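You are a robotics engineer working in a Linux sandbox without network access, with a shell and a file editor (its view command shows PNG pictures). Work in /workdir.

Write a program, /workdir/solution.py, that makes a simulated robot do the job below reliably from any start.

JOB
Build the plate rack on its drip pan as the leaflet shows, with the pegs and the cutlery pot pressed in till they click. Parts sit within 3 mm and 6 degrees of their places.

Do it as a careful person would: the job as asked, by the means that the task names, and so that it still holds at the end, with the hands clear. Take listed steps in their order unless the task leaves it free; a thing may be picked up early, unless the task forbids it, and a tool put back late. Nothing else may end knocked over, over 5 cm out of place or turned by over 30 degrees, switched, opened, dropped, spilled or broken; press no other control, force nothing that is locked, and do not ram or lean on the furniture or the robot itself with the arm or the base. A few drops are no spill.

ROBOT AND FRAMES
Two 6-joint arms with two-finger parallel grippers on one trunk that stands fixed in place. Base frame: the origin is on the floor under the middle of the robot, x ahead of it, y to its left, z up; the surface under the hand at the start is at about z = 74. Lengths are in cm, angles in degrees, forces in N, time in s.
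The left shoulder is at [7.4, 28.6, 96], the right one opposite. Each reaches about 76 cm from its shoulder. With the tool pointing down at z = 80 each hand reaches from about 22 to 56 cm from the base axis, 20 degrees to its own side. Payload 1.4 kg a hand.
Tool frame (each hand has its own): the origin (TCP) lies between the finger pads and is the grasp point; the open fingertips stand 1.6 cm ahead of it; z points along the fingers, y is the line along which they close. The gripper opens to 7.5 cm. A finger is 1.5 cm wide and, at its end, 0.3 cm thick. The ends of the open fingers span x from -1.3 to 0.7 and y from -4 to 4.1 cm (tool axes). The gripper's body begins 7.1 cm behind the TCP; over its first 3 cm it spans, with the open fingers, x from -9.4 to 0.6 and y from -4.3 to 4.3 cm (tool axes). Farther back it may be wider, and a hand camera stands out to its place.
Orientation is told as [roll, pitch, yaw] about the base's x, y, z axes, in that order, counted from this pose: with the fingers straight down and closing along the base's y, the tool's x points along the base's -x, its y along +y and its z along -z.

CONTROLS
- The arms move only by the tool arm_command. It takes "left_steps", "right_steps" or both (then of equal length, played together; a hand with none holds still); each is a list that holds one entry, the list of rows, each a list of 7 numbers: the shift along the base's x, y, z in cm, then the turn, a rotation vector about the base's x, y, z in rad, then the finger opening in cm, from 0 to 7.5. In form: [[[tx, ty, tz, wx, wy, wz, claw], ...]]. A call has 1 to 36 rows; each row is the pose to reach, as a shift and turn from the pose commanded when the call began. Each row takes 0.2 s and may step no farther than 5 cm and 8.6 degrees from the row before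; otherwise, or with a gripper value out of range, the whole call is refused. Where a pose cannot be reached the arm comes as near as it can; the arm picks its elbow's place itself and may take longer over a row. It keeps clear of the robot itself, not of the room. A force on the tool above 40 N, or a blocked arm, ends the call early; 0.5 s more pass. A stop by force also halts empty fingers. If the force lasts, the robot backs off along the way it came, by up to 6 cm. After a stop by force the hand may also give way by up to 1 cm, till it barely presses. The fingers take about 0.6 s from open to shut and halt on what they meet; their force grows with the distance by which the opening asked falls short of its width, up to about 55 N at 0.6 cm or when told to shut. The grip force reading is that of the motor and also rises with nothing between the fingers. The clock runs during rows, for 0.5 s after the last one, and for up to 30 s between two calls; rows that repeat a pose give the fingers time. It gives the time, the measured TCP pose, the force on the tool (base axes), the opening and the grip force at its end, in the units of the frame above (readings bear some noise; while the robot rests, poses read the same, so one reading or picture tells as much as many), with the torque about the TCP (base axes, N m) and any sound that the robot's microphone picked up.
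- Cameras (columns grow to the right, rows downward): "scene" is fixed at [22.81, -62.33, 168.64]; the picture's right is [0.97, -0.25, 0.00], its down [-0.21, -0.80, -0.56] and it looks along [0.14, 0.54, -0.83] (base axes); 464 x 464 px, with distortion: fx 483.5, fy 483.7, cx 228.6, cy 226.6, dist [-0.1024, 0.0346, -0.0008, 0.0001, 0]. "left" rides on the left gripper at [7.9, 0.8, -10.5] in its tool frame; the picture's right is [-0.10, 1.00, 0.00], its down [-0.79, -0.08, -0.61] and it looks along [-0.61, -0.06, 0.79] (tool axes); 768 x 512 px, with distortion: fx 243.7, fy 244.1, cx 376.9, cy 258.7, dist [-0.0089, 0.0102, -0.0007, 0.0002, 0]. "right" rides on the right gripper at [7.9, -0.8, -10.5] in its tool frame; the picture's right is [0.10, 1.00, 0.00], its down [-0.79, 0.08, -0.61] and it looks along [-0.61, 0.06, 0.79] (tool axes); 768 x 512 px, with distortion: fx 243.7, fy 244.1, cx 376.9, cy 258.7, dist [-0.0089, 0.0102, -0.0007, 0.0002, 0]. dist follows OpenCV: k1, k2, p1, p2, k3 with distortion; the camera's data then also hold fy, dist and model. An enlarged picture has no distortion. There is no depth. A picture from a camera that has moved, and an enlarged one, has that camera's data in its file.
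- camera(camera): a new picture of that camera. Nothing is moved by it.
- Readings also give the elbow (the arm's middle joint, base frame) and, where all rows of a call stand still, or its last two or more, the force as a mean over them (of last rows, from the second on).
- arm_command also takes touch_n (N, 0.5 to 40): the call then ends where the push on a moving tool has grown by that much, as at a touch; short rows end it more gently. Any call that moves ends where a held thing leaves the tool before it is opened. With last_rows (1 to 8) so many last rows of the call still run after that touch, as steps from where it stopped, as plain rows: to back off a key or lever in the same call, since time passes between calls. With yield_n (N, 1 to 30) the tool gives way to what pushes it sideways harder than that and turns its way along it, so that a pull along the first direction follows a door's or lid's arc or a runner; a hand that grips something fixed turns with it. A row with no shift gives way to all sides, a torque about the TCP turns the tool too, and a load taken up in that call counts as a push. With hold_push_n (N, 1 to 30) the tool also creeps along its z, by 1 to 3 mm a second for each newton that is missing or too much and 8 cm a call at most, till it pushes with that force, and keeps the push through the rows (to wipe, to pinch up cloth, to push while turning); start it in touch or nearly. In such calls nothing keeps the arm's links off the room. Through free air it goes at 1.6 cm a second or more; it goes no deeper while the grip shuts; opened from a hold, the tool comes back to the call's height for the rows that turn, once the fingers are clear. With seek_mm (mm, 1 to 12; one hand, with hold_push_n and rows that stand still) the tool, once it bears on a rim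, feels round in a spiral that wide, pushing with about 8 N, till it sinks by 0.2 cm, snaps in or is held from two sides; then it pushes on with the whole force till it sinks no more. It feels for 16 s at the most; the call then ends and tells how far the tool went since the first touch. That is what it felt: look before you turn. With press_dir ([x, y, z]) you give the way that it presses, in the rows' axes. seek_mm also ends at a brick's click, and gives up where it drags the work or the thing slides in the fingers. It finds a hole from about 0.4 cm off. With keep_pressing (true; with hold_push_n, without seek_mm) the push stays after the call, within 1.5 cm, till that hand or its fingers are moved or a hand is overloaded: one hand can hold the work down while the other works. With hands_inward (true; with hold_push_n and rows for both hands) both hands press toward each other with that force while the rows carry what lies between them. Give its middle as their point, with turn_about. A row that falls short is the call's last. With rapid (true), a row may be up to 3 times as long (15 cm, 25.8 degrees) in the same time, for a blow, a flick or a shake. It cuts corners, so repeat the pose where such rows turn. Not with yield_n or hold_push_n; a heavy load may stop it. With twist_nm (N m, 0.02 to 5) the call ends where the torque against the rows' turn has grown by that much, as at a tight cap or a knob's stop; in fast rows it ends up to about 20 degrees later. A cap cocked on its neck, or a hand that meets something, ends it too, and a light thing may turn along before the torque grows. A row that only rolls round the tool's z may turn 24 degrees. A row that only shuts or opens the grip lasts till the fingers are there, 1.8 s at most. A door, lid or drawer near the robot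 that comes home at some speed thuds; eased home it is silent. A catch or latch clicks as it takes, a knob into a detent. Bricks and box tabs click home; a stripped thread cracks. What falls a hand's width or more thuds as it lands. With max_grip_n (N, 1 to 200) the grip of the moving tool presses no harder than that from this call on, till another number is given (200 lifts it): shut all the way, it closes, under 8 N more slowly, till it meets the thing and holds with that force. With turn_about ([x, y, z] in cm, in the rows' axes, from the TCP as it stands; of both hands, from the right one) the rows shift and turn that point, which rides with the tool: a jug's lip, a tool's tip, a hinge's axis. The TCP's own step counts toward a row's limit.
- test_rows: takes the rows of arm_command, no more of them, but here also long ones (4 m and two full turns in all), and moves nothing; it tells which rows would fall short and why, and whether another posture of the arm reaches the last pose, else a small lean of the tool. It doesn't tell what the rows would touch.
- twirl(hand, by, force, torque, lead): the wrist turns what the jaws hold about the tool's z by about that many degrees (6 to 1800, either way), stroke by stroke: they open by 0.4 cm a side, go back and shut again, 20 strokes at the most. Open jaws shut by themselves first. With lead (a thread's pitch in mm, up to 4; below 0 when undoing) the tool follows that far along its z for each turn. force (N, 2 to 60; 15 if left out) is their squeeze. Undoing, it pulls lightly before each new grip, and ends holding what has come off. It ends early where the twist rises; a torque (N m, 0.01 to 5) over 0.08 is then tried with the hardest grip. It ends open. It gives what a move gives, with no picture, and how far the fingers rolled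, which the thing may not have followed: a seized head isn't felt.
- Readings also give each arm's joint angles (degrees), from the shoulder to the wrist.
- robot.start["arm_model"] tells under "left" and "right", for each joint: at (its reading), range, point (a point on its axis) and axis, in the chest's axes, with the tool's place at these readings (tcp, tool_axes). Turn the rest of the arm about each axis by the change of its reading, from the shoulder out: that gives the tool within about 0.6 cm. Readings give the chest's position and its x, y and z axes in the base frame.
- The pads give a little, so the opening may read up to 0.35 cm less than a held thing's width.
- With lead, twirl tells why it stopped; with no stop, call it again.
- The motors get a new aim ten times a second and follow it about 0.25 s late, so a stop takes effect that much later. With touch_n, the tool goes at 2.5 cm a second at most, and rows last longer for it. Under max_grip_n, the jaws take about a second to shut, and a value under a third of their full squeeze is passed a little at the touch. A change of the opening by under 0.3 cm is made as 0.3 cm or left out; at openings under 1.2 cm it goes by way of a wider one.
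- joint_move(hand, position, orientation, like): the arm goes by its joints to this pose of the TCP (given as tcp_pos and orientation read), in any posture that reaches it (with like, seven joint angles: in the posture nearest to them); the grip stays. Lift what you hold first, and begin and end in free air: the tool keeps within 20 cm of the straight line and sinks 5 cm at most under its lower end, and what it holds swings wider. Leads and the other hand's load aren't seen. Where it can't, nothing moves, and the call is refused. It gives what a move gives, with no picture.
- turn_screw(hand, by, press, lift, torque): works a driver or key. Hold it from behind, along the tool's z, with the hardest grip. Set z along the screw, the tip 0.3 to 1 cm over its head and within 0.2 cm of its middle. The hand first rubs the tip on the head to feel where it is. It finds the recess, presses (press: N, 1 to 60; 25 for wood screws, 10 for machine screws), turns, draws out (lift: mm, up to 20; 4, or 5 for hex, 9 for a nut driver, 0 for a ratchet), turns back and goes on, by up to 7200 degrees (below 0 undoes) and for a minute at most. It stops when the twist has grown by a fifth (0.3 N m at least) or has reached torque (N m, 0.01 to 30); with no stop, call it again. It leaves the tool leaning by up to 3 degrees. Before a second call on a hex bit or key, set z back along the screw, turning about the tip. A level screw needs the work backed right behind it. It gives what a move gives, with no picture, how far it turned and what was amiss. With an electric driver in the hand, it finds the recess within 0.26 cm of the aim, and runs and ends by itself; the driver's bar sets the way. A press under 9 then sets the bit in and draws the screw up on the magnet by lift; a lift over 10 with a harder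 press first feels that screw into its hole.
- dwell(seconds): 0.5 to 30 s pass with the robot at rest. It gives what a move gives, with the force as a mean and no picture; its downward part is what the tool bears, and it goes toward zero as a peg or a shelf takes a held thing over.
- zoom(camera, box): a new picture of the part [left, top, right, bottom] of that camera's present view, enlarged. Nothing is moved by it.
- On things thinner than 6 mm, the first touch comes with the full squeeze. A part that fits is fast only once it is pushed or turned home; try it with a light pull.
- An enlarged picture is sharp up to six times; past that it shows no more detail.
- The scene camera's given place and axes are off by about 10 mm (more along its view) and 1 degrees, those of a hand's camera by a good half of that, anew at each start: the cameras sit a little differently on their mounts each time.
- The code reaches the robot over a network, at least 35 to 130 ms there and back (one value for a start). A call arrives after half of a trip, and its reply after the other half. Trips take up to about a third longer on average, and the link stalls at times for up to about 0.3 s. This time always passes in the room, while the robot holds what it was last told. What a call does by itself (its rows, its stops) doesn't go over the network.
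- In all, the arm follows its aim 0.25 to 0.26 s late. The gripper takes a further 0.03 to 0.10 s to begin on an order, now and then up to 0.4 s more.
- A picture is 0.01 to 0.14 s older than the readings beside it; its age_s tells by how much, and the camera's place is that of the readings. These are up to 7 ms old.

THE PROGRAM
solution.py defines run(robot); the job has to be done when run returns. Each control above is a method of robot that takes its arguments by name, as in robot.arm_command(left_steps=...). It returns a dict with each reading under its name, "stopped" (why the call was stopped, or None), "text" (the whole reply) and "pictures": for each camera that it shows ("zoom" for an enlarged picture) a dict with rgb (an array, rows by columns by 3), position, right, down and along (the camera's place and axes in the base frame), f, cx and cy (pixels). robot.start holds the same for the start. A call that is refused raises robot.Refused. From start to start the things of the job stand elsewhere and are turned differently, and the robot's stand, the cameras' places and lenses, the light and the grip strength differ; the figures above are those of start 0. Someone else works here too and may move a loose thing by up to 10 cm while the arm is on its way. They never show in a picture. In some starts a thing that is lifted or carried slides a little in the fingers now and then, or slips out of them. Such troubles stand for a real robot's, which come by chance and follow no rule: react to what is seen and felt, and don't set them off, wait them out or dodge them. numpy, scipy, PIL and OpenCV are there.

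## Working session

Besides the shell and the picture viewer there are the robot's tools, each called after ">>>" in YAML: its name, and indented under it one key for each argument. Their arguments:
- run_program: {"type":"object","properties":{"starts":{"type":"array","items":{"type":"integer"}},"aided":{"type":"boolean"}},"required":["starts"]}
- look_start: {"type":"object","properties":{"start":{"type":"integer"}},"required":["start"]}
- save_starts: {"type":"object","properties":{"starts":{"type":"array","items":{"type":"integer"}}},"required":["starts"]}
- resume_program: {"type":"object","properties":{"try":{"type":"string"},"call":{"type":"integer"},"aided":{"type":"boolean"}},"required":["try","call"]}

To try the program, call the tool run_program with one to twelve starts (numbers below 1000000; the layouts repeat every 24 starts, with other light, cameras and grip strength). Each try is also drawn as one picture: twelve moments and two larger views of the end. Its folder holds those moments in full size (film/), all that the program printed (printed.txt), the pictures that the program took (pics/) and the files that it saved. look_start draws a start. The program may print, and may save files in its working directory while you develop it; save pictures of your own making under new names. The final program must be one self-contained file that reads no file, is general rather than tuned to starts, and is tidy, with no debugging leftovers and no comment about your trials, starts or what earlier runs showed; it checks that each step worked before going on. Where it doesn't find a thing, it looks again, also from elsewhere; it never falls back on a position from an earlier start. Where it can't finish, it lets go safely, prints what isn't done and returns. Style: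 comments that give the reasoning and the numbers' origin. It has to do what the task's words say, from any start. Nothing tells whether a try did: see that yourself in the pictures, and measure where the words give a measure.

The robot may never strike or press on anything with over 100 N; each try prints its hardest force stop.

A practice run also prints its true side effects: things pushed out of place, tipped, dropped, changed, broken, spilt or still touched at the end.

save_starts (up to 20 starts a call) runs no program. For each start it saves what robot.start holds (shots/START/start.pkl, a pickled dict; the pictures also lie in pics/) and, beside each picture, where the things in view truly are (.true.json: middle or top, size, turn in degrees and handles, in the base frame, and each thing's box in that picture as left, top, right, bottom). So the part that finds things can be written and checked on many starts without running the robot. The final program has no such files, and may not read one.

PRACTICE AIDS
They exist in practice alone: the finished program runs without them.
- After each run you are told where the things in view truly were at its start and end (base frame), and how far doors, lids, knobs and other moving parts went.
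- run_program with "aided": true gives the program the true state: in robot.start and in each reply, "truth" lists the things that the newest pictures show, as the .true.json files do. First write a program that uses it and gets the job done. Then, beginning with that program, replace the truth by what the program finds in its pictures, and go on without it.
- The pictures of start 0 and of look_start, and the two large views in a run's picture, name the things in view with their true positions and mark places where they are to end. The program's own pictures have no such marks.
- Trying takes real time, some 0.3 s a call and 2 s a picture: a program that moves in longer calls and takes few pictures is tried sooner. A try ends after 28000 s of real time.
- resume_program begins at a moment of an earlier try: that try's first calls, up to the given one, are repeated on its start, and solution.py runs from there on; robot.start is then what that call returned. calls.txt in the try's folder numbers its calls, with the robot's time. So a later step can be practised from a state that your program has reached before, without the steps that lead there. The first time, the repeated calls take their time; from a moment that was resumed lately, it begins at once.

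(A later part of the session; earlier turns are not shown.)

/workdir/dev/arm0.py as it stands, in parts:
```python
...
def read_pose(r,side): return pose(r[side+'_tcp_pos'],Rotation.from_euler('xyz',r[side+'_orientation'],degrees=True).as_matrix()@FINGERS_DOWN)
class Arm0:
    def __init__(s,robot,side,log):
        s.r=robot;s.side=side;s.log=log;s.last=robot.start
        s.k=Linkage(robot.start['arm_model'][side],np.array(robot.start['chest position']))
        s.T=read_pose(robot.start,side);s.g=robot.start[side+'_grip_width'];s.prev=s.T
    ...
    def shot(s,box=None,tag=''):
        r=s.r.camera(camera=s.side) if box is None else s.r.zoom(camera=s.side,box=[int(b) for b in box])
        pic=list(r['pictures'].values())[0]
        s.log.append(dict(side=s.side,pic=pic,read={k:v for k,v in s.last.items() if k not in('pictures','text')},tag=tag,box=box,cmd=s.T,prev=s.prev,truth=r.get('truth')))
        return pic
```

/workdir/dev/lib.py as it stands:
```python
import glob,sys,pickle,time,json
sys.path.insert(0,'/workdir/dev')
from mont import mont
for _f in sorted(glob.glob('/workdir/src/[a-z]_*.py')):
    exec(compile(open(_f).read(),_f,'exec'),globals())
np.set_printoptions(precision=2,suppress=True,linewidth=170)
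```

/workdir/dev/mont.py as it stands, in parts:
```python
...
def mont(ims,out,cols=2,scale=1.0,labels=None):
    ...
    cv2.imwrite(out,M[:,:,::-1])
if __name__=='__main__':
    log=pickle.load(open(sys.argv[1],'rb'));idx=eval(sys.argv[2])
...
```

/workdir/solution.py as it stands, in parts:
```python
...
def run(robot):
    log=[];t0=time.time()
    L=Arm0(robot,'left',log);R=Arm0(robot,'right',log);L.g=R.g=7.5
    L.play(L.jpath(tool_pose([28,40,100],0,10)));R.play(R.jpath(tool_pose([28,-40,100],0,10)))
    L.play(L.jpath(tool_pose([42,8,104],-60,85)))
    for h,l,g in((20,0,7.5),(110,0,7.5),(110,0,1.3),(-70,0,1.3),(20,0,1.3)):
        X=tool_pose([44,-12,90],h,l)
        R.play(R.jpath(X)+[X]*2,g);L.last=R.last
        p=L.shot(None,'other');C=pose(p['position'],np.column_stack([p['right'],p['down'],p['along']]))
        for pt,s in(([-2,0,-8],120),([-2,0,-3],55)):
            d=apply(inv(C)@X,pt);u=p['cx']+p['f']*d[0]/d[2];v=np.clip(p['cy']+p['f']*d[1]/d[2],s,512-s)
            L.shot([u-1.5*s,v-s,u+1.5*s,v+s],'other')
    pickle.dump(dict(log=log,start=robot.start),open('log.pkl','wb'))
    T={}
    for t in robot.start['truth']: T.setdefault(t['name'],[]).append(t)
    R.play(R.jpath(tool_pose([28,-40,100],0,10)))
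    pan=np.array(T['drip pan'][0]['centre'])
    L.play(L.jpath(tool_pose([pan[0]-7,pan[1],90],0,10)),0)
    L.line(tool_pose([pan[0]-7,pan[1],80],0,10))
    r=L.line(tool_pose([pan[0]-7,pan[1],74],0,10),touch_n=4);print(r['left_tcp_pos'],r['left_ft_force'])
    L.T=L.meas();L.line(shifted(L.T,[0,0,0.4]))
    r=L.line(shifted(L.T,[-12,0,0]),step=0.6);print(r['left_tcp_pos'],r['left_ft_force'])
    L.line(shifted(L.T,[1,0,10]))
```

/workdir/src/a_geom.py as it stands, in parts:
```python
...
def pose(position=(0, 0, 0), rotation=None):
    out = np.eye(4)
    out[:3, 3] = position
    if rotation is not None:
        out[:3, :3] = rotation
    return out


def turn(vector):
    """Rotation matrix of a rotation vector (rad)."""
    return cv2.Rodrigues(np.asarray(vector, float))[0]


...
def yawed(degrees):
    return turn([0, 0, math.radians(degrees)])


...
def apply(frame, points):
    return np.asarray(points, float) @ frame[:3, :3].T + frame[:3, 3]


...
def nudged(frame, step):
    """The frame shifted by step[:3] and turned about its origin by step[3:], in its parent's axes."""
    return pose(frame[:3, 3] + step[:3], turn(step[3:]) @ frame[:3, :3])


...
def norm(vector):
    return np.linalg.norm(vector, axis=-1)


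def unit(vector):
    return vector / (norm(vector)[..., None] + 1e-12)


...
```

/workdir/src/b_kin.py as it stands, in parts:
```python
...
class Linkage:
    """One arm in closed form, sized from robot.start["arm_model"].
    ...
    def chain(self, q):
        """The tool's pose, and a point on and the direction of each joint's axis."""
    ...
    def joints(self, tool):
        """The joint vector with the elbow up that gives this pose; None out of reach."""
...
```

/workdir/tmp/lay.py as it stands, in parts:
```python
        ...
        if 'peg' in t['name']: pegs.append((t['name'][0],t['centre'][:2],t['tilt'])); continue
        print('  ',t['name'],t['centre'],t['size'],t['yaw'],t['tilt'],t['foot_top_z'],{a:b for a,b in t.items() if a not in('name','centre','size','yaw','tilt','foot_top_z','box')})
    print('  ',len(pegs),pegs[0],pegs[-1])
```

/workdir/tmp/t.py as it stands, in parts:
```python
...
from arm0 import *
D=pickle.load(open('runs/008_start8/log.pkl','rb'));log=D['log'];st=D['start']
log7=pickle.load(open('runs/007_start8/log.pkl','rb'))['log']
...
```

View /workdir/tmp/a.png

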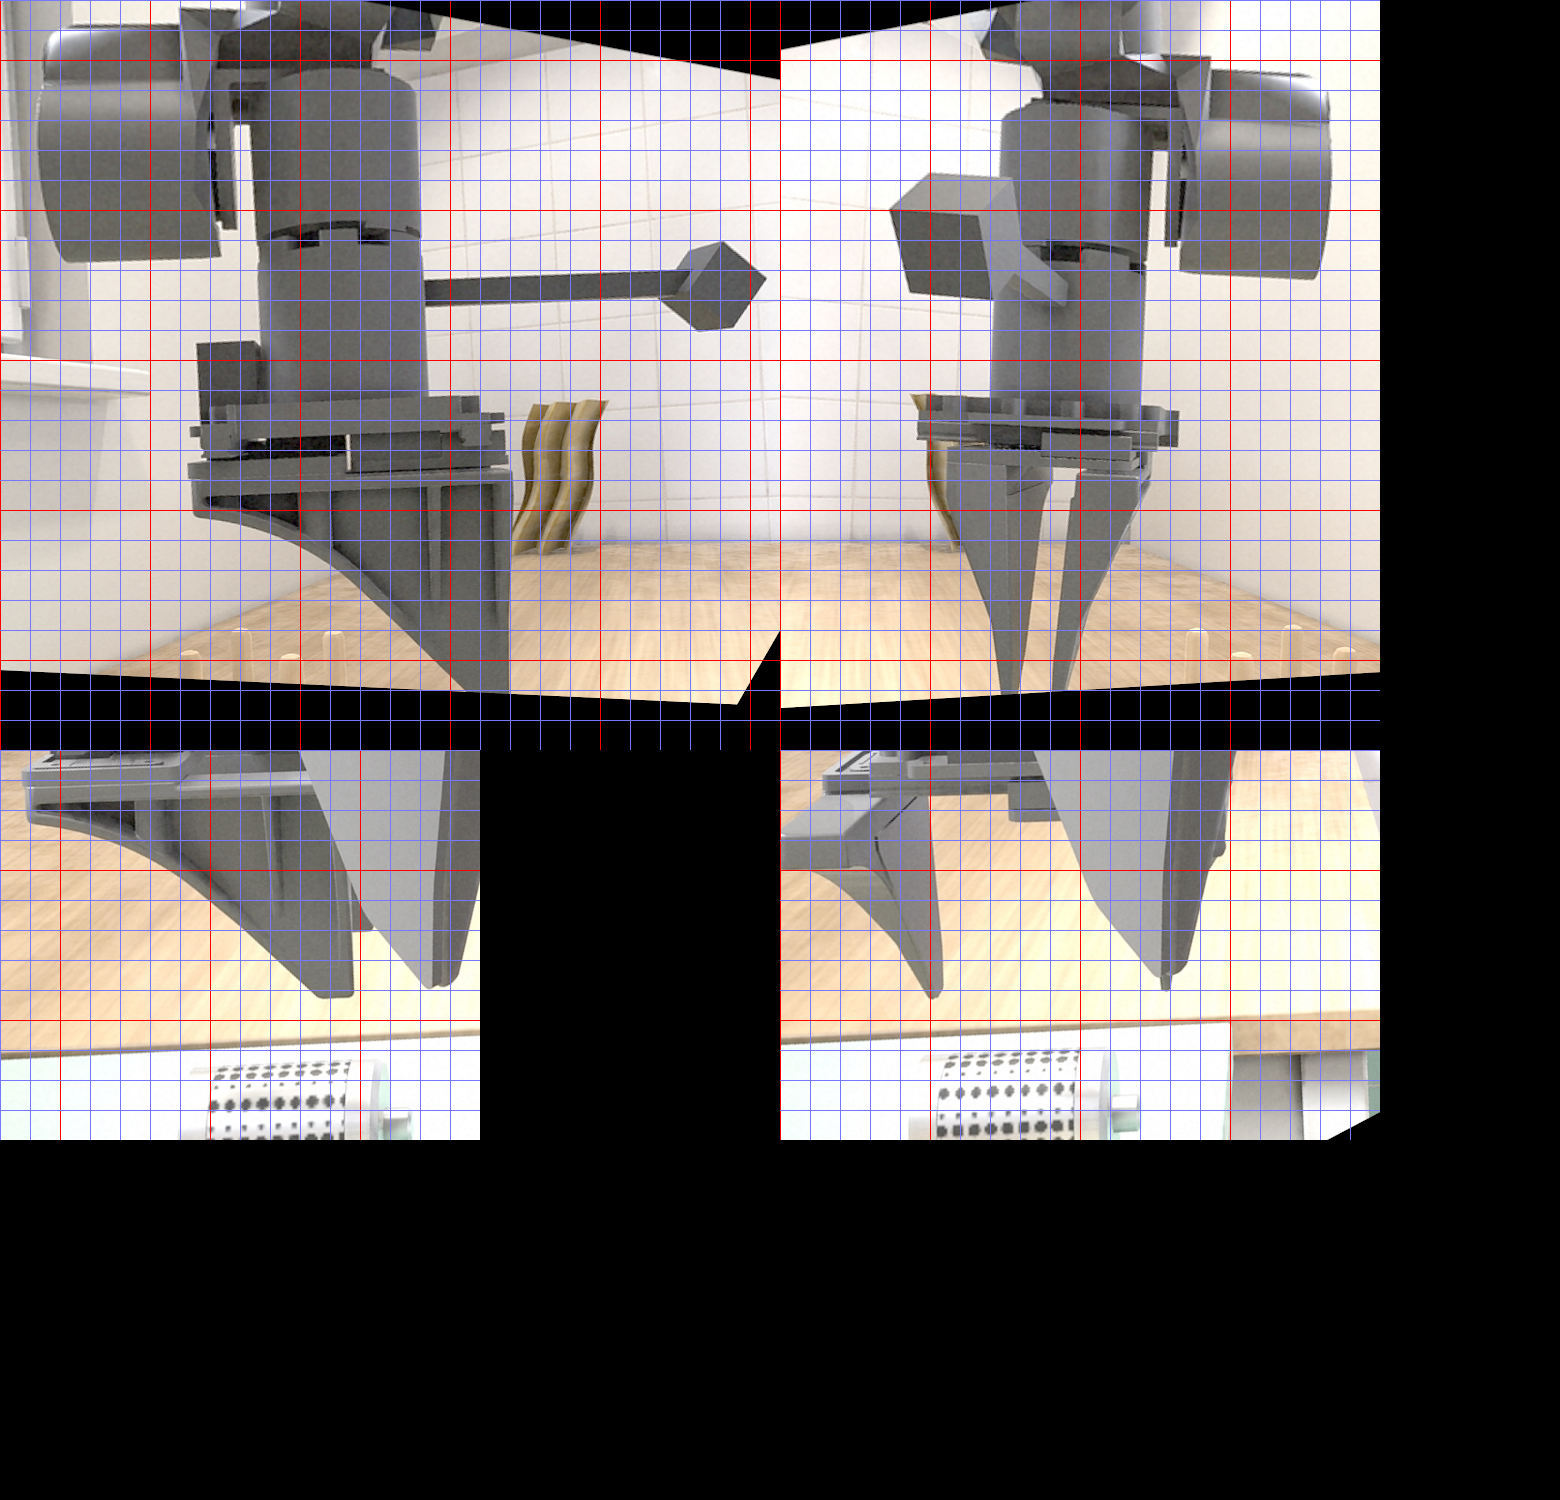

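```bash
cd /workdir && cat > src/c_shapes.py <<'EOF'


# ---------------------------------------------------------------------------------------------
# The parts. Overall sizes are the kit's; details are measured on enlarged hand-camera pictures.
# ---------------------------------------------------------------------------------------------

TABLE_Z = 74.0
BOARD = 0.8                         # thickness of the boards that the parts lie on
PAN_HALF = np.array([15.8, 11.1])
PAN_RIM, PAN_FLOOR, PAN_CORNER = 1.4, 0.3, 1.6
FOOT_HALF = np.array([9.5, 1.2, 1.2])
PIN_X, PIN_RADIUS, PIN_HEIGHT = (-6.8, 0.0, 6.8), 0.43, 1.3
RAIL_HALF = np.array([14.0, 1.4, 0.9])
END_HOLE_X, PEG_HOLE_X = 12.0, (-7.5, -2.5, 2.5, 7.5)
HOLE_RADIUS, POT_HOLE_RADIUS = 0.47, 0.83
PEG_RADIUS, CAP_RADIUS = 0.65, 0.85
PEG_LENGTH = {"long peg": 11.7, "short peg": 7.6}
COLLAR_RADIUS, COLLAR_HEIGHT = 1.0, 1.3
# The peg stand: x runs along the rows to the right, y to the back, from the left back collar.
STAND_SLOTS = [("long peg", (6.0 * i, -6.2 * row)) for row in (0, 1) for i in range(4)] + \
              [("short peg", (6.0 * i, -12.5)) for i in range(3)]


class Shape:
    """Boxes and upright rods in a part's own frame, with the circles that show on them."""

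    def __init__(self, boxes=(), rods=(), rings=(), loops=()):
        self.boxes = [(np.array(middle, float), np.array(half, float)) for middle, half in boxes]
        self.rods = list(rods)    # x, y, bottom, top, radius
        self.rings = list(rings)  # x, y, z, radius, shade (+1: dark inside, -1: light inside)
        self.loops = list(loops)  # closed level outlines, anticlockwise: points, shade
        self.solids = self.boxes + [(np.array([x, y, (low + high) / 2]), np.array([r, r, (high - low) / 2]))
                                    for x, y, low, high, r in self.rods]

    def outline(self, eye):
        """Rows of point, tangent, outward direction and shade for the edges that face the eye."""
        rows = []

        def line(start, end, outward, shade=0):
            count = max(3, int(norm(end - start) / 0.4))
            points = start + (end - start) * ((np.arange(count) + 0.5) / count)[:, None]
            rows.append(np.c_[points, np.tile(np.r_[unit(end - start), outward, shade], (count, 1))])

        for middle, half in self.boxes:
            for axis, a, b in ((0, 1, 2), (1, 2, 0), (2, 0, 1)):
                for sa, sb in itertools.product((-1, 1), repeat=2):
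                    if sa * (eye - middle)[a] > half[a] or sb * (eye - middle)[b] > half[b]:
                        corner, run = np.zeros(3), np.zeros(3)
                        corner[[a, b]], run[axis] = (sa, sb), half[axis] - 0.1
                        line(middle + corner * half - run, middle + corner * half + run, corner)
        for x, y, low, high, radius in self.rods:
            toward = math.atan2(eye[1] - y, eye[0] - x)
            spread = math.acos(min(1.0, radius / math.hypot(eye[0] - x, eye[1] - y)))
            for angle in (toward - spread, toward + spread):
                outward = np.array([math.cos(angle), math.sin(angle), 0])
                line([x, y, low + 0.1] + radius * outward, [x, y, high - 0.1] + radius * outward, outward)
        for x, y, z, radius, shade in self.rings:
            angle = np.linspace(0, math.tau, max(14, int(radius * 16)), endpoint=False)
            outward = np.c_[np.cos(angle), np.sin(angle), 0 * angle]
            rows.append(np.c_[[x, y, z] + radius * outward, np.cross(UP, outward), outward, 0 * angle + shade])
        for points, shade in self.loops:
            tangent = unit(np.roll(points, -1, 0) - np.roll(points, 1, 0))
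            rows.append(np.c_[points, tangent, np.cross(tangent, UP), np.full(len(points), shade)])
        return np.vstack(rows)

    def hides(self, points, eye):
        """Which of the points lie behind one of the solids, seen from the eye (own frame)."""
        hidden = np.zeros(len(points), bool)
        ray = eye - points + 1e-9
        for middle, half in self.solids:
            core = half - 0.08 if half[0] != half[1] else half * [0.7, 0.7, 1] - [0, 0, 0.08]
            near, far = (middle - core - points) / ray, (middle + core - points) / ray
            enter, leave = np.minimum(near, far).max(1), np.maximum(near, far).min(1)
            hidden |= (enter < leave) & (leave > 0) & (enter < 1)
        return hidden


def rounded_loop(half, radius, z):
    points = []
    for k, (sx, sy) in enumerate(((1, 1), (-1, 1), (-1, -1), (1, -1))):
        angle = np.linspace(k, k + 1, 7) * math.pi / 2
        points.append((half - radius) * [sx, sy] + radius * np.c_[np.cos(angle), np.sin(angle)])
    points = np.vstack(points + [points[0][:1]])
    run = np.r_[0, np.cumsum(norm(np.diff(points, axis=0)))]
    at = np.arange(0, run[-1], 0.4)
    return np.c_[np.interp(at, run, points[:, 0]), np.interp(at, run, points[:, 1]), 0 * at + z]


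def rail_shape(last_radius):
    holes = [(x, HOLE_RADIUS) for x in (-END_HOLE_X, END_HOLE_X) + PEG_HOLE_X[:3]] + [(PEG_HOLE_X[3], last_radius)]
    return Shape(boxes=[((0, 0, RAIL_HALF[2]), RAIL_HALF)], rings=[(x, 0, 2 * RAIL_HALF[2], r, 1) for x, r in holes])


FOOT_TOP = 2 * FOOT_HALF[2]
SHAPES = {
    "pan": Shape(loops=[(rounded_loop(PAN_HALF, PAN_CORNER, PAN_RIM), 0)]),
    "foot": Shape(boxes=[((0, 0, FOOT_HALF[2]), FOOT_HALF)],
                  rods=[(x, 0, FOOT_TOP, FOOT_TOP + PIN_HEIGHT - 0.15, PIN_RADIUS) for x in PIN_X],
                  rings=[(x, 0, FOOT_TOP + PIN_HEIGHT - 0.17, PIN_RADIUS, 0) for x in PIN_X]),
    "plain rail": rail_shape(HOLE_RADIUS),
    "green rail": rail_shape(POT_HOLE_RADIUS),
    "long peg": Shape(rods=[(0, 0, 1.5, 11.5, PEG_RADIUS)]),
    "short peg": Shape(rods=[(0, 0, 1.5, 6.4, PEG_RADIUS), (0, 0, 6.4, 7.3, CAP_RADIUS)]),
}
EOF
cat > src/d_view.py <<'EOF'


# ---------------------------------------------------------------------------------------------
# Pictures, and fitting outlines to their edges
# ---------------------------------------------------------------------------------------------

def camera_pose(picture):
    axes = np.column_stack([picture["right"], picture["down"], picture["along"]])
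    return pose(picture["position"], Rotation.from_matrix(axes).as_matrix())


class View:
    """An undistorted picture and the pose `eye` of the camera that took it."""

    def __init__(self, picture, eye):
        self.rgb, self.eye = np.ascontiguousarray(picture["rgb"], np.uint8), eye
        self.f, self.centre = float(picture["f"]), np.array([picture["cx"], picture["cy"]], float)
        if "dist" in picture:
            lens = np.array([[self.f, 0, self.centre[0]], [0, self.f, self.centre[1]], [0, 0, 1]])
            raw = lens.copy()
            raw[1, 1] = picture["fy"]
            self.rgb = cv2.undistort(self.rgb, raw, np.array(picture["dist"], float), None, lens)
        self.size = np.array(self.rgb.shape[1::-1])
        # Hue counts more than lightness, because shadows draw edges in lightness alone.
        lab = cv2.cvtColor(self.rgb.astype(np.float32) / 255, cv2.COLOR_RGB2Lab) * np.float32([1, 1.5, 1.5])
        self.lab = cv2.GaussianBlur(lab, (0, 0), 0.9)
        self.grain = max(0.1, float(np.median(norm(self.lab[::4, 2::4] - self.lab[::4, :-2:4]))) / 2)
        self.covered = np.zeros(self.rgb.shape[:2], np.uint8)

    def pixels(self, local):
        """Where points given in the camera's frame show."""
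        return self.centre + self.f * local[..., :2] / np.maximum(local[..., 2:], 0.1)

    def project(self, points):
        return self.pixels(apply(inv(self.eye), points))

    def on_level(self, pixels, z):
        """The points at height z that show at these pixels."""
        flat = (np.asarray(pixels, float) - self.centre) / self.f
        ray = np.concatenate([flat, np.ones_like(flat[..., :1])], -1) @ self.eye[:3, :3].T
        return self.eye[:3, 3] + ray * ((z - self.eye[2, 3]) / np.minimum(ray[..., 2:], -1e-3))

    def shows(self, pixels, margin=3):
        inside = ((pixels >= margin) & (pixels < self.size - 1 - margin)).all(-1)
        at = np.where(inside[..., None], pixels, 0).astype(int)
        return inside & (self.covered[at[..., 1], at[..., 0]] == 0)

    def sample(self, pixels, image=None):
        flat = pixels.reshape(len(pixels), -1, 2).astype(np.float32)
        values = cv2.remap(self.lab if image is None else image, flat, None, cv2.INTER_LINEAR,
                           borderMode=cv2.BORDER_REPLICATE)
        return values.reshape(pixels.shape[:-1] + values.shape[2:])

    def lay_out(self, rows, frame):
        """Pixels and outward unit normals of outline rows; frame: their pose in the camera's frame."""
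        at = self.pixels(apply(frame, rows[:, :3]))
        along = unit(self.pixels(apply(frame, rows[:, :3] + 0.01 * rows[:, 3:6])) - at)
        normal = along[:, ::-1] * [1, -1]
        outward = self.pixels(apply(frame, rows[:, :3] + 0.01 * rows[:, 6:9])) - at
        return at, normal * np.where((normal * outward).sum(1) < 0, -1, 1)[:, None]

    def edge_strength(self, at, normal, shade, reach):
        """Contrast across the outline (0 to 1) at each whole pixel up to `reach` to either side."""
        steps = np.arange(-reach - 1, reach + 2)[None, :, None, None] * normal[:, None, None]
        width = np.array([-1.2, 0, 1.2])[None, None, :, None] * (normal[:, ::-1] * [1, -1])[:, None, None]
        profile = self.sample(at[:, None, None] + steps + width).mean(2)
        slope = (profile[:, 2:] - profile[:, :-2]) / 2
        contrast = np.where(shade[:, None] == 0, norm(slope), np.maximum(0, slope[..., 0] * shade[:, None]))
        contrast = contrast * self.shows(at[:, None] + steps[:, 1:-1, 0])
        return contrast / (contrast + 2.5 * self.grain + 0.3)

    def edge_candidates(self, at, normal, shade, reach):
        """The offsets along the normals and the strengths of the three best edges near each point."""
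        strength = self.edge_strength(at, normal, shade, reach + 1)
        before, middle, after = strength[:, :-2], strength[:, 1:-1], strength[:, 2:]
        peak = np.where((middle > before) & (middle >= after) & (before > 0) & (after > 0), middle, 0)
        exact = np.arange(-reach, reach + 1) + 0.5 * (after - before) / np.maximum(2 * middle - before - after, 1e-6)
        best = np.argsort(-peak, axis=1)[:, :3]
        peak = np.take_along_axis(peak, best, 1)
        return np.take_along_axis(exact, best, 1) * (peak > 0), peak * (peak > 0.3)
EOF
cat > dev/fit0.py <<'EOF'
from arm0 import *
def truth_things(truth):
    out=[]
    for t in truth:
        n=t['name'];c=np.array(t['centre']);z=t['foot_top_z'][0]
        if t['tilt']>0: continue
        k={'drip pan':'pan','rack foot':'foot'}.get(n,n)
        out.append([k,pose([c[0],c[1],z],yawed(t['yaw']+(90 if k=='foot' else 0)))])
    return out
def cover(v,Tc,g):
    pts=[(0.9,0,2.0),(-0.9,0,2.0),(-6,0,-3),(0.9,0,-7),(-10,0,-5)]
    for s in(-1,1):
        P=np.array([(x,s*(g/2+y),z) for x,_,z in pts for y in(-0.7,1+max(0,-z)*0.4)])
        cv2.fillConvexPoly(v.covered,cv2.convexHull(v.pixels(apply(Tc,P)).astype(np.int32)),1)
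    v.covered[int(v.pixels(apply(Tc,[0.9,0,-5.5]))[1]):]=1
def rows_of(v,things):
    R=[];ids=[]
    for i,(k,T) in enumerate(things):
        r=SHAPES[k].outline(apply(inv(T),v.eye[:3,3]))
        r[:,:3]=apply(T,r[:,:3]);r[:,3:6]=r[:,3:6]@T[:3,:3].T;r[:,6:9]=r[:,6:9]@T[:3,:3].T
        R.append(r);ids+=[i]*len(r)
    R=np.vstack(R);ids=np.array(ids)
    ok=v.shows(v.project(R[:,:3]))&(apply(inv(v.eye),R[:,:3])[:,2]>3)
    R=R[ok];ids=ids[ok];ok=np.ones(len(R),bool)
    for k,T in things: ok&=~SHAPES[k].hides(apply(inv(T),R[:,:3]),apply(inv(T),v.eye[:3,3]))
    return R[ok],ids[ok]
def coarse(v,things,rng=36):
    R,_=rows_of(v,things);R=R[::2]
    lab=cv2.GaussianBlur(v.lab,(0,0),1.8);gx=cv2.Sobel(lab,5,1,0)/8;gy=cv2.Sobel(lab,5,0,1)/8
    maps=[]
    for a in np.arange(8)*np.pi/8:
        m=norm(gx*np.cos(a)+gy*np.sin(a));o=norm(-gx*np.sin(a)+gy*np.cos(a));m=np.maximum(0,m-o);maps.append(np.pad(m/(m+1.)*(v.covered==0),rng+40))
    maps=np.array(maps);best=(-1,)
    for roll in np.radians(np.arange(-6,6.1,1.5)):
      for dz in (-1,0,1):
        E=v.eye@pose([0,0,dz],turn([0,0,roll]));at,n=v.lay_out(R,inv(E));b=np.round(np.arctan2(n[:,1],n[:,0])/(np.pi/8)).astype(int)%8
        at=np.clip(at,-30,v.size+30).round().astype(int)+40
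        S=sum(maps[k,y:y+2*rng+1:2,x:x+2*rng+1:2] for k,(x,y) in zip(b,at))
        iy,ix=np.unravel_index(S.argmax(),S.shape)
        if S.max()>best[0]:
            c=at.mean(0)-40;a=unit(np.r_[(c-v.centre)/v.f,1]);bb=unit(np.r_[(c+[2*ix-rng,2*iy-rng]-v.centre)/v.f,1])
            best=(S.max(),E@pose(rotation=turn(np.cross(bb,a))))
    v.eye=best[1]
def fitcam(v,things,reaches=(14,7,3)):
    for reach in reaches:
        R,ids=rows_of(v,things)
        at,n=v.lay_out(R,inv(v.eye));off,st=v.edge_candidates(at,n,R[:,9],reach)
        for sig in np.geomspace(reach/2,max(.6,reach/6),8):
            L=apply(inv(v.eye),R[:,:3]);r=off-((v.pixels(L)-at)*n).sum(1)[:,None]
            w=st**2*np.exp(-r**2/2/sig**2);w/=w.sum(1,keepdims=True)+0.05
            g=np.c_[n,-(n*L[:,:2]).sum(1)/L[:,2]]*v.f/L[:,2:]@v.eye[:3,:3].T
            J=-np.c_[g,np.cross(R[:,:3]-v.eye[:3,3],g)]
            H=J.T@(J*w.sum(1)[:,None]);d=np.linalg.solve(H+np.diag([1,1,1,1e3,1e3,1e3])*sig**2,J.T@(w*r).sum(1))
            v.eye=nudged(v.eye,d)
    ws=w.sum(1);k=w.argmax(1);i=np.arange(len(k))
    return dict(R=R,ids=ids,n=n,uv=at+n*off[i,k][:,None],w=ws,r=r[i,k],H=H)
def draw(v,R,w=None):
    im=v.rgb.copy()
    for i,p in enumerate(v.project(R[:,:3]).round().astype(int)):
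        cv2.circle(im,tuple(map(int,p)),1,(255,0,0) if w is not None and w[i]<.4 else (0,0,255),-1)
    return im
if __name__=='__main__':
    D=pickle.load(open(sys.argv[1]+'/log.pkl','rb'));st=D['start'];things=truth_things(st['truth']);out=[];ims=[]
    for e in D['log']:
        if e['tag']!='cal': continue
        side=e['side'];M=inv(read_pose(st,side))@camera_pose(st['pictures'][side])
        C=camera_pose(e['pic']);v=View(e['pic'],C);cover(v,inv(M),7.5)
        try:
            coarse(v,things);f=fitcam(v,things)
        except Exception as ex: print(ex);continue
        f.update(side=side,C=C,eye=v.eye,f=v.f,c=v.centre,read=e['read'],cmd=e['cmd'],prev=e['prev']);out.append(f)
        print(side,len(f['w']),round(f['w'].mean(),2),round(np.sqrt(np.average(f['r']**2,weights=f['w'])),2),gap(v.eye,C)*[1,1,1,57.3,57.3,57.3])
        ims.append(draw(v,f['R'],f['w']))
    pickle.dump(dict(fits=out,things=things,start={k:v for k,v in st.items()}),open(sys.argv[1]+'/fits.pkl','wb'))
    mont([ims[i] for i in(0,4,8,28,32,36)],'tmp/a.png',2,1)
EOF
time python3 dev/fit0.py runs/006_start1
```

```text
left 290 0.83 0.49 [ 0.94 -0.13  0.79  0.05 -2.03 -2.  ]
left 1099 0.67 0.68 [-0.25  0.77  0.33  0.47 -1.68 -2.08]
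left 1181 0.8 0.57 [-0.66  0.49  0.83  0.28 -1.05 -2.29]
left 270 0.85 0.5 [ 0.03  0.04  0.49 -0.1  -1.95 -2.22]
left 1194 0.68 0.75 [-0.09  0.7   0.03 -0.17 -2.5  -1.86]
left 921 0.72 0.64 [-0.6   0.04  0.95 -0.13 -0.19 -1.87]
left 620 0.81 0.62 [-0.42  0.07  0.43  0.53 -1.07 -2.14]
left 1036 0.68 0.72 [-0.15  0.4   0.3  -0.57 -2.3  -2.24]
left 1137 0.65 0.67 [ 1.22  0.02 -0.12  0.73  0.   -1.23]
left 914 0.81 0.65 [-0.89  0.02  0.42  0.37 -1.52 -2.12]
left 1503 0.7 0.7 [-0.22  0.48  0.07  0.88 -2.81 -1.35]
left 994 0.71 0.72 [ 0.06  0.34  0.37 -0.17 -2.66 -1.94]
left 442 0.83 0.42 [ 0.07 -0.51  0.88  1.06 -2.02 -1.8 ]
left 1015 0.75 0.59 [-0.42  0.01  0.95 -0.74  0.04 -2.18]
left 493 0.71 0.66 [-0.21  0.53  0.53 -2.93 -2.18 -2.39]
left 792 0.73 0.67 [-0.36  0.69  0.62 -0.13 -1.26 -2.39]
left 1271 0.69 0.77 [-0.27  0.62  0.34  0.81 -1.7  -1.72]
left 1231 0.74 0.63 [-0.3   0.25  0.69  0.37 -1.33 -2.06]
left 482 0.82 0.7 [-0.3  -0.08  0.56  0.45 -1.65 -2.2 ]
left 855 0.78 0.48 [-0.47  0.45  0.28  0.61 -1.31 -2.39]
left 1064 0.8 0.6 [-0.41  0.43  1.37 -0.89 -0.1  -2.11]
left 627 0.7 0.69 [-0.1   0.6   0.37 -0.51 -1.64 -2.37]
left 872 0.79 0.52 [-0.75  0.35  0.59  0.12 -0.82 -2.52]
left 922 0.74 0.65 [-0.42  0.48  0.81 -0.08 -1.23 -2.19]
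left 1225 0.74 0.67 [-0.64  0.36  0.36  0.05 -1.92 -2.15]
left 1029 0.7 0.7 [-0.08  0.2   0.36  0.07 -2.12 -2.25]
right 815 0.79 0.61 [-0.23  0.33  0.66 -2.25  0.02 -2.26]
right 634 0.81 0.58 [-0.46  0.55  0.4  -1.24  0.28 -2.38]
right 350 0.82 0.52 [ 0.4   0.62 -0.24 -0.35 -1.6  -2.04]
right 807 0.68 0.65 [-0.48 -0.15  0.08 -2.46  1.24 -1.92]
right 1307 0.71 0.7 [-0.36  0.69  0.52  0.02  0.62 -2.57]
right 994 0.6 0.67 [ 0.23  0.53  1.   -0.16  0.87 -2.33]
right 1474 0.52 0.63 [-0.14  0.7   1.29 -0.55 -0.42 -2.18]
right 1351 0.64 0.68 [-0.31  0.23  0.01  0.3   0.49 -2.12]
right 812 0.74 0.72 [-0.52 -0.14  0.42 -2.3   0.58 -2.03]
right 916 0.69 0.7 [-0.94  0.14 -0.39 -0.48 -0.63 -2.35]
right 412 0.84 0.51 [ 0.72  0.39 -0.05 -1.2   0.07 -1.91]
right 441 0.86 0.43 [ 0.42  0.67 -0.23 -0.5  -0.74 -2.32]
right 1002 0.57 0.76 [-0.62 -3.02 -0.51  0.55  0.57 -3.01]
right 577 0.74 0.56 [-0.57 -0.04 -0.59  0.95 -1.42 -1.95]
right 1239 0.68 0.68 [-0.52 -0.09  0.37 -2.14  1.54 -1.81]
right 692 0.74 0.66 [-0.33  0.28  0.51 -1.47  0.27 -2.44]
right 471 0.86 0.48 [ 0.67  0.44  0.24  0.21 -0.39 -2.12]
right 404 0.86 0.45 [ 0.42  0.7  -0.11 -0.55 -0.9  -2.28]
right 623 0.51 0.82 [-1.13 -0.63  0.53 -1.24 -1.25 -2.14]
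right 1134 0.59 0.72 [-0.77  0.3  -0.18  0.1  -0.81 -2.4 ]
right 1225 0.58 0.71 [ 0.16  0.57  0.83 -0.43  0.82 -2.44]
right 503 0.81 0.54 [-0.35 -0.24  0.22 -2.37 -0.12 -2.5 ]
right 418 0.84 0.46 [ 0.66  0.44 -0.03 -1.06  0.06 -2.25]
right 380 0.9 0.42 [ 0.66  0.11 -0.32 -0.42 -1.   -2.14]
right 623 0.73 0.67 [-0.17  0.13  0.56 -1.69  0.59 -2.69]
right 487 0.84 0.43 [ 0.5   0.44  0.39  0.02 -1.3  -1.81]
real	0m23.013s
user	0m19.675s
sys	0m3.504s
```

View /workdir/tmp/a.png

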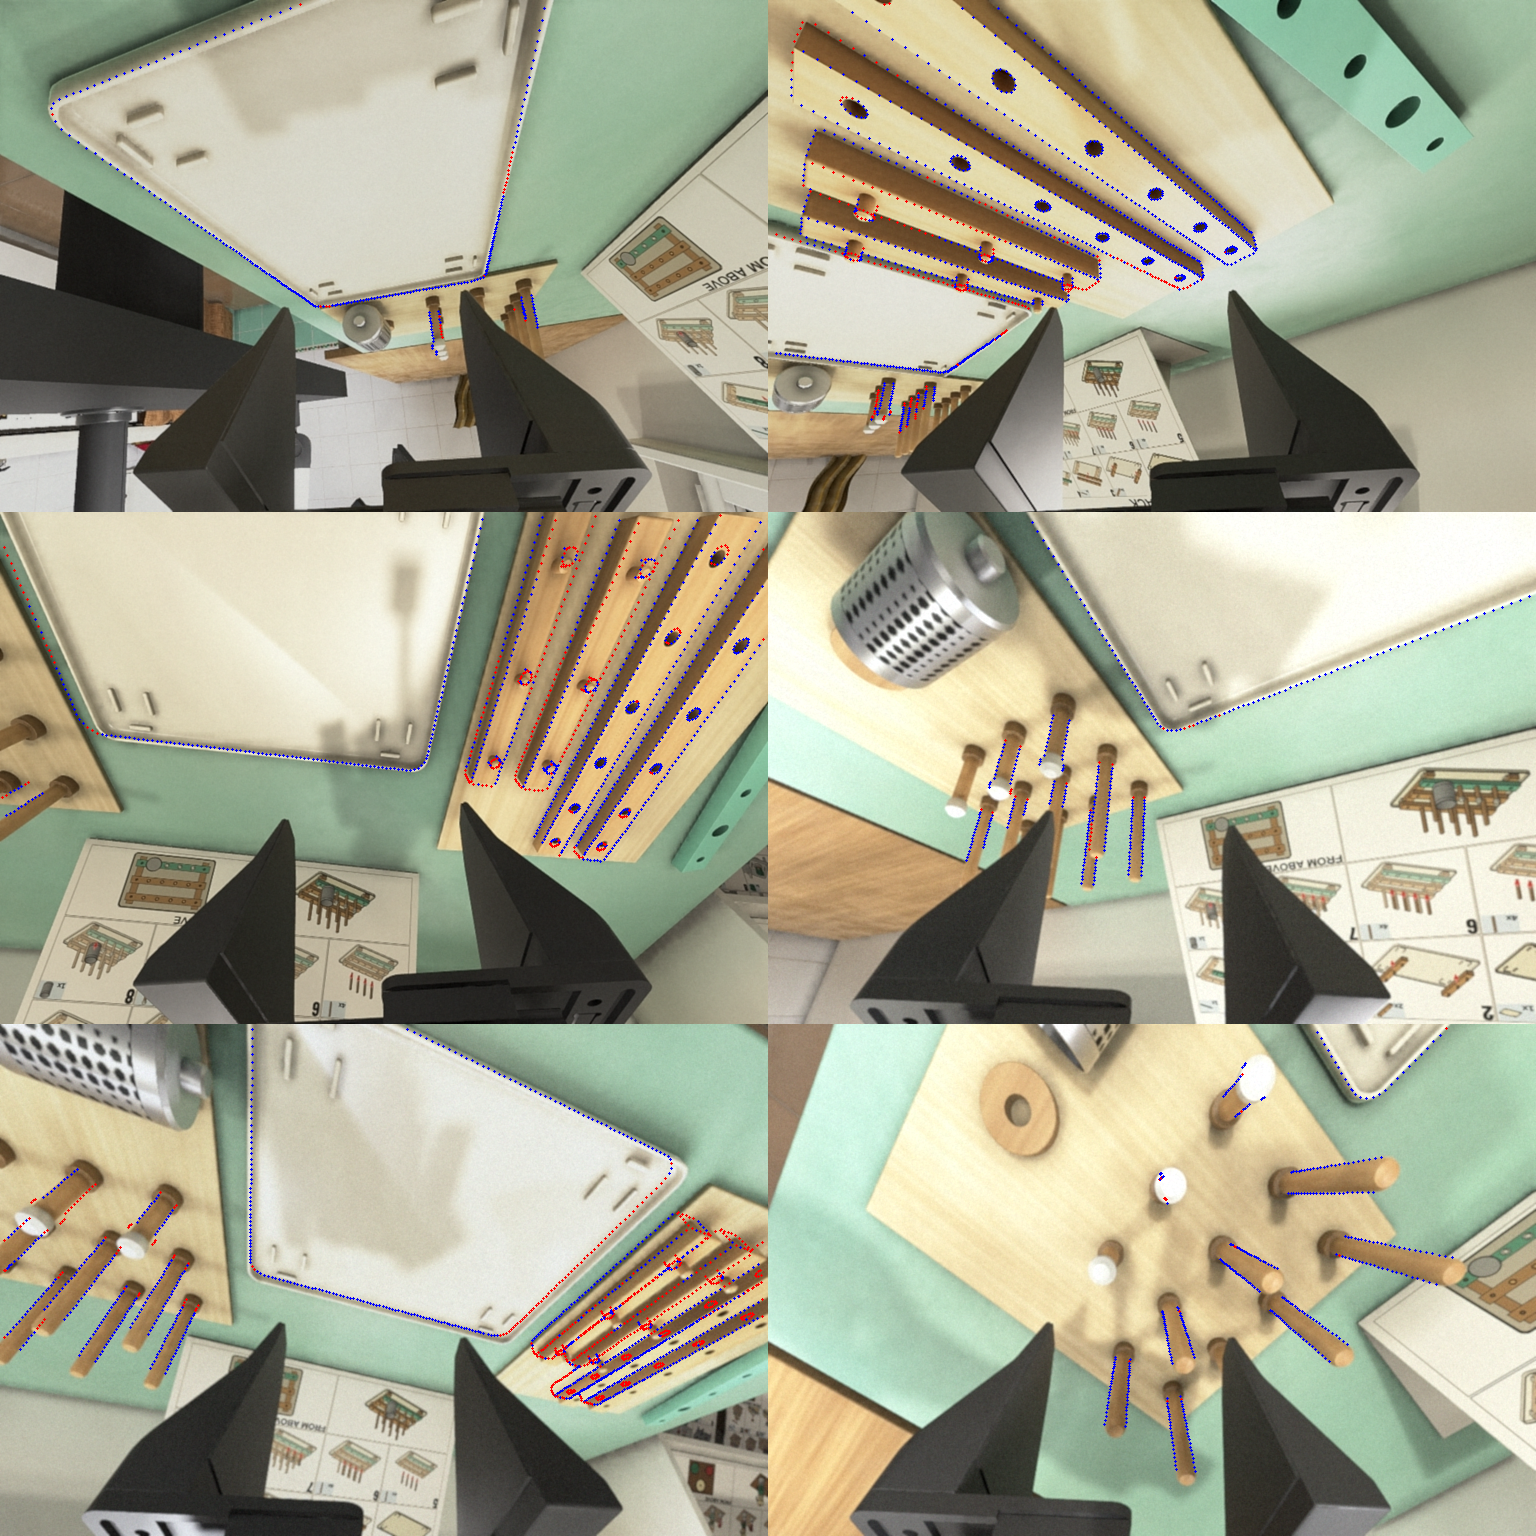

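```bash
cd /workdir && sed -i 's/PAN_RIM), 0)\]),/PAN_RIM), -1)]),/' src/c_shapes.py && cat > dev/bundle0.py <<'EOF'
from fit0 import *
from scipy.optimize import least_squares
def torques(k,q):
    T,P,A=k.chain(q)
    # rough masses: kg at points
    pts=[((P[1]+P[2])/2,1.0,1),(P[2],.5,1),((P[2]+P[3])/2,.7,2),(P[3],.35,2),(P[4],.5,3),(apply(T,[-4.4,0,-15]),.35,4),(apply(T,[-3.5,0,-8]),.6,5)]
    tau=np.zeros(6)
    for p,m,last in pts:
        for j in range(last+1): tau[j]+=np.cross(p-P[j],[0,0,-9.81*m])@A[j]/100
    return tau
def load(run):
    D=pickle.load(open(run+'/log.pkl','rb'));st=D['start'];things=truth_things(st['truth']);V=[]
    for e in D['log']:
        if e['tag']!='cal': continue
        side=e['side'];k=Linkage(st['arm_model'][side],np.array([0,0,96.]))
        M=np.array([[-0.0966,-0.7871,-0.6092,7.9],[0.9953,-0.0772,-0.0585,0.8],[-0.001,-0.6121,0.7908,-10.47],[0,0,0,1]])
        if side=='right': M[1,1:]*=-1;M[0,0]*=-1;M[2,0]*=-1
        M[:3,:3]=Rotation.from_matrix(M[:3,:3]).as_matrix()
        C=camera_pose(e['pic']);v=View(e['pic'],C);cover(v,inv(M),7.5);q=k.joints(C@inv(M))
        V.append(dict(v=v,side=side,k=k,M=M,C=C,q=q,tau=torques(k,q),dir=np.sign(k.joints(e['cmd'])-k.joints(e['prev'])),err=k.joints(e['cmd'])-q))
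    return V,things
NP=6+6+6+6+6+4
SIG=np.r_[[2]*6,[.5]*3,[1]*3,[1]*6,[1]*6,[1]*6,[.3]*4]
def model(x,d):
    dq=np.radians(x[:6]+x[12:18]*d['tau']+x[18:24]*np.tanh(d['tau']/0.1)+x[24:30]*d['dir'])
    k=d['k'];u,f=k.upper,k.fore;k.upper+=x[30];k.fore+=x[31]
    T=k.chain(d['q']+dq)[0];k.upper,k.fore=u,f
    T=pose(T[:3,3]-k.base,T[:3,:3]);T=pose(k.base,turn(np.radians([x[32],x[33],0])))@T
    return T@nudged(d['M'],np.r_[x[6:9],np.radians(x[9:12])])
def solve(V,use):
    X={}
    for side in('left','right'):
        W=[d for d in V if d['side']==side and 'H' in d]
        def res(x):
            out=[x/(SIG*np.where(use,1,1e-4))*0.5]
            for d in W:
                out.append(d['Ls']@gap(model(x,d),d['eye']))
            return np.concatenate(out)
        X[side]=least_squares(res,np.zeros(NP),loss='cauchy',f_scale=2,x_scale=SIG*np.where(use,1,1e-4)).x
    return X
def refit(d,things,**kw):
    f=fitcam(d['v'],things,**kw);d['H']=f['H'];d['eye']=d['v'].eye;d['f']=f
    S=np.linalg.inv(f['H']/len(f['w'])*40+1e-6*np.eye(6))+np.diag([.05]*3+[.001]*3)**2
    d['Ls']=np.linalg.cholesky(np.linalg.inv(S)).T
if __name__=='__main__':
    run=sys.argv[1];V,things=load(run)
    for d in V:
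        try: coarse(d['v'],things);refit(d,things)
        except Exception as ex: pass
    use=np.ones(NP,bool)
    for it in range(2):
        X=solve(V,use)
        for d in V:
            d['v'].eye=model(X[d['side']],d)
            if 'H' in d: refit(d,things,reaches=(6,3))
    for name,idx in(('offsets',range(12)),('+compl',range(18)),('+gravback',range(24)),('+dirback',range(30)),('all',range(NP))):
        use=np.zeros(NP,bool);use[list(idx)]=1;X=solve(V,use)
        for side in X:
            G=np.array([gap(model(X[side],d),d['eye'])*[1,1,1,57.3,57.3,57.3] for d in V if d['side']==side and 'H' in d])
            print(name,side,'mad',np.median(np.abs(G),0)*1.48)
            if name in('all',):
                x=X[side];print('  off',x[:6],'mount',x[6:12]);print('  comp',x[12:18],'gb',x[18:24]);print('  db',x[24:30],x[30:])
    pickle.dump(([{k:v for k,v in d.items() if k!='v'}|dict(fc=(d['v'].f,d['v'].centre)) for d in V],things,X),open(run+'/fits.pkl','wb'))
    mont([draw(V[i]['v'],V[i]['f']['R'],V[i]['f']['w']) for i in(0,4,8,28,32,36)],'tmp/a.png',2,1)
EOF
(time python3 dev/bundle0.py runs/006_start1) & python3 dev/bundle0.py runs/006_start4 > tmp/b4.txt; wait; cat tmp/b4.txt
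```

```text
offsets left mad [0.2  0.24 0.24 0.75 0.37 0.2 ]
offsets right mad [0.25 0.16 0.32 0.24 0.35 0.1 ]
+compl left mad [0.2  0.29 0.24 0.8  0.37 0.19]
+compl right mad [0.2  0.13 0.37 0.24 0.38 0.11]
+gravback left mad [0.19 0.28 0.22 0.75 0.37 0.2 ]
+gravback right mad [0.21 0.14 0.36 0.21 0.35 0.11]
+dirback left mad [0.2  0.29 0.23 0.7  0.43 0.16]
+dirback right mad [0.21 0.15 0.42 0.33 0.37 0.18]
all left mad [0.17 0.29 0.22 0.61 0.33 0.17]
  off [-0.02  0.4  -0.55 -0.95 -0.19  1.79] mount [ 0.07  0.02 -0.9  -0.23 -1.07  0.42]
  comp [ 0.    0.01  0.05  0.26 -2.62  0.04] gb [ 0.    0.1  -0.14  0.07  0.23  0.37]
  db [ 0.05  0.03  0.03 -0.   -0.05 -0.03] [-0.36 -0.26 -0.18  0.07]
all right mad [0.16 0.11 0.29 0.28 0.49 0.11]
  off [ 0.27  1.63 -1.11  1.3  -1.15  2.24] mount [-0.2   0.19 -0.04 -0.07  0.23  0.37]
  comp [ 0.    0.02 -0.2   1.14 -0.54  0.03] gb [ 0.    0.39 -0.27 -0.07  0.33  0.35]
  db [-0.04  0.73  0.34 -0.03 -0.08 -0.06] [-0.03 -0.36  0.2  -1.28]
offsets left mad [0.4  0.24 0.18 0.43 0.81 0.14]
offsets right mad [0.34 0.07 0.34 0.23 0.91 0.21]
+compl left mad [0.31 0.28 0.14 0.37 0.54 0.12]
+compl right mad [0.19 0.12 0.31 0.33 0.67 0.14]
+gravback left mad [0.29 0.28 0.13 0.43 0.5  0.14]
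+gravback right mad [0.19 0.12 0.31 0.32 0.7  0.12]
+dirback left mad [0.22 0.2  0.15 0.36 0.51 0.14]
+dirback right mad [0.16 0.12 0.28 0.32 0.74 0.13]
all left mad [0.16 0.2  0.09 0.13 0.26 0.18]
  off [-0.23 -0.46  1.36 -1.96  1.53 -1.56] mount [-0.42  0.08  0.38  0.03  0.38 -0.47]
  comp [-0.    0.05 -0.12  0.13  0.49 -0.01] gb [ 0.   -0.11  0.33  0.11  0.12 -0.07]
  db [ 0.17 -0.02 -0.04 -0.02 -0.03 -0.03] [-0.16 -0.21 -0.02 -0.53]
all right mad [0.11 0.1  0.13 0.11 0.16 0.12]
  off [ 0.06  0.33 -0.9  -0.71  0.49  0.59] mount [ 0.94 -0.19 -0.47  0.58 -0.42  0.27]
  comp [-0.    0.02  0.23 -0.08  1.64 -0.02] gb [ 0.    0.08 -0.22  0.04 -0.16 -0.18]
  db [-0.02  0.03  0.05 -0.02 -0.04 -0.07] [-0.12 -0.23 -0.4  -1.04]
real	1m6.052s
user	1m1.831s
sys	0m3.701s
```

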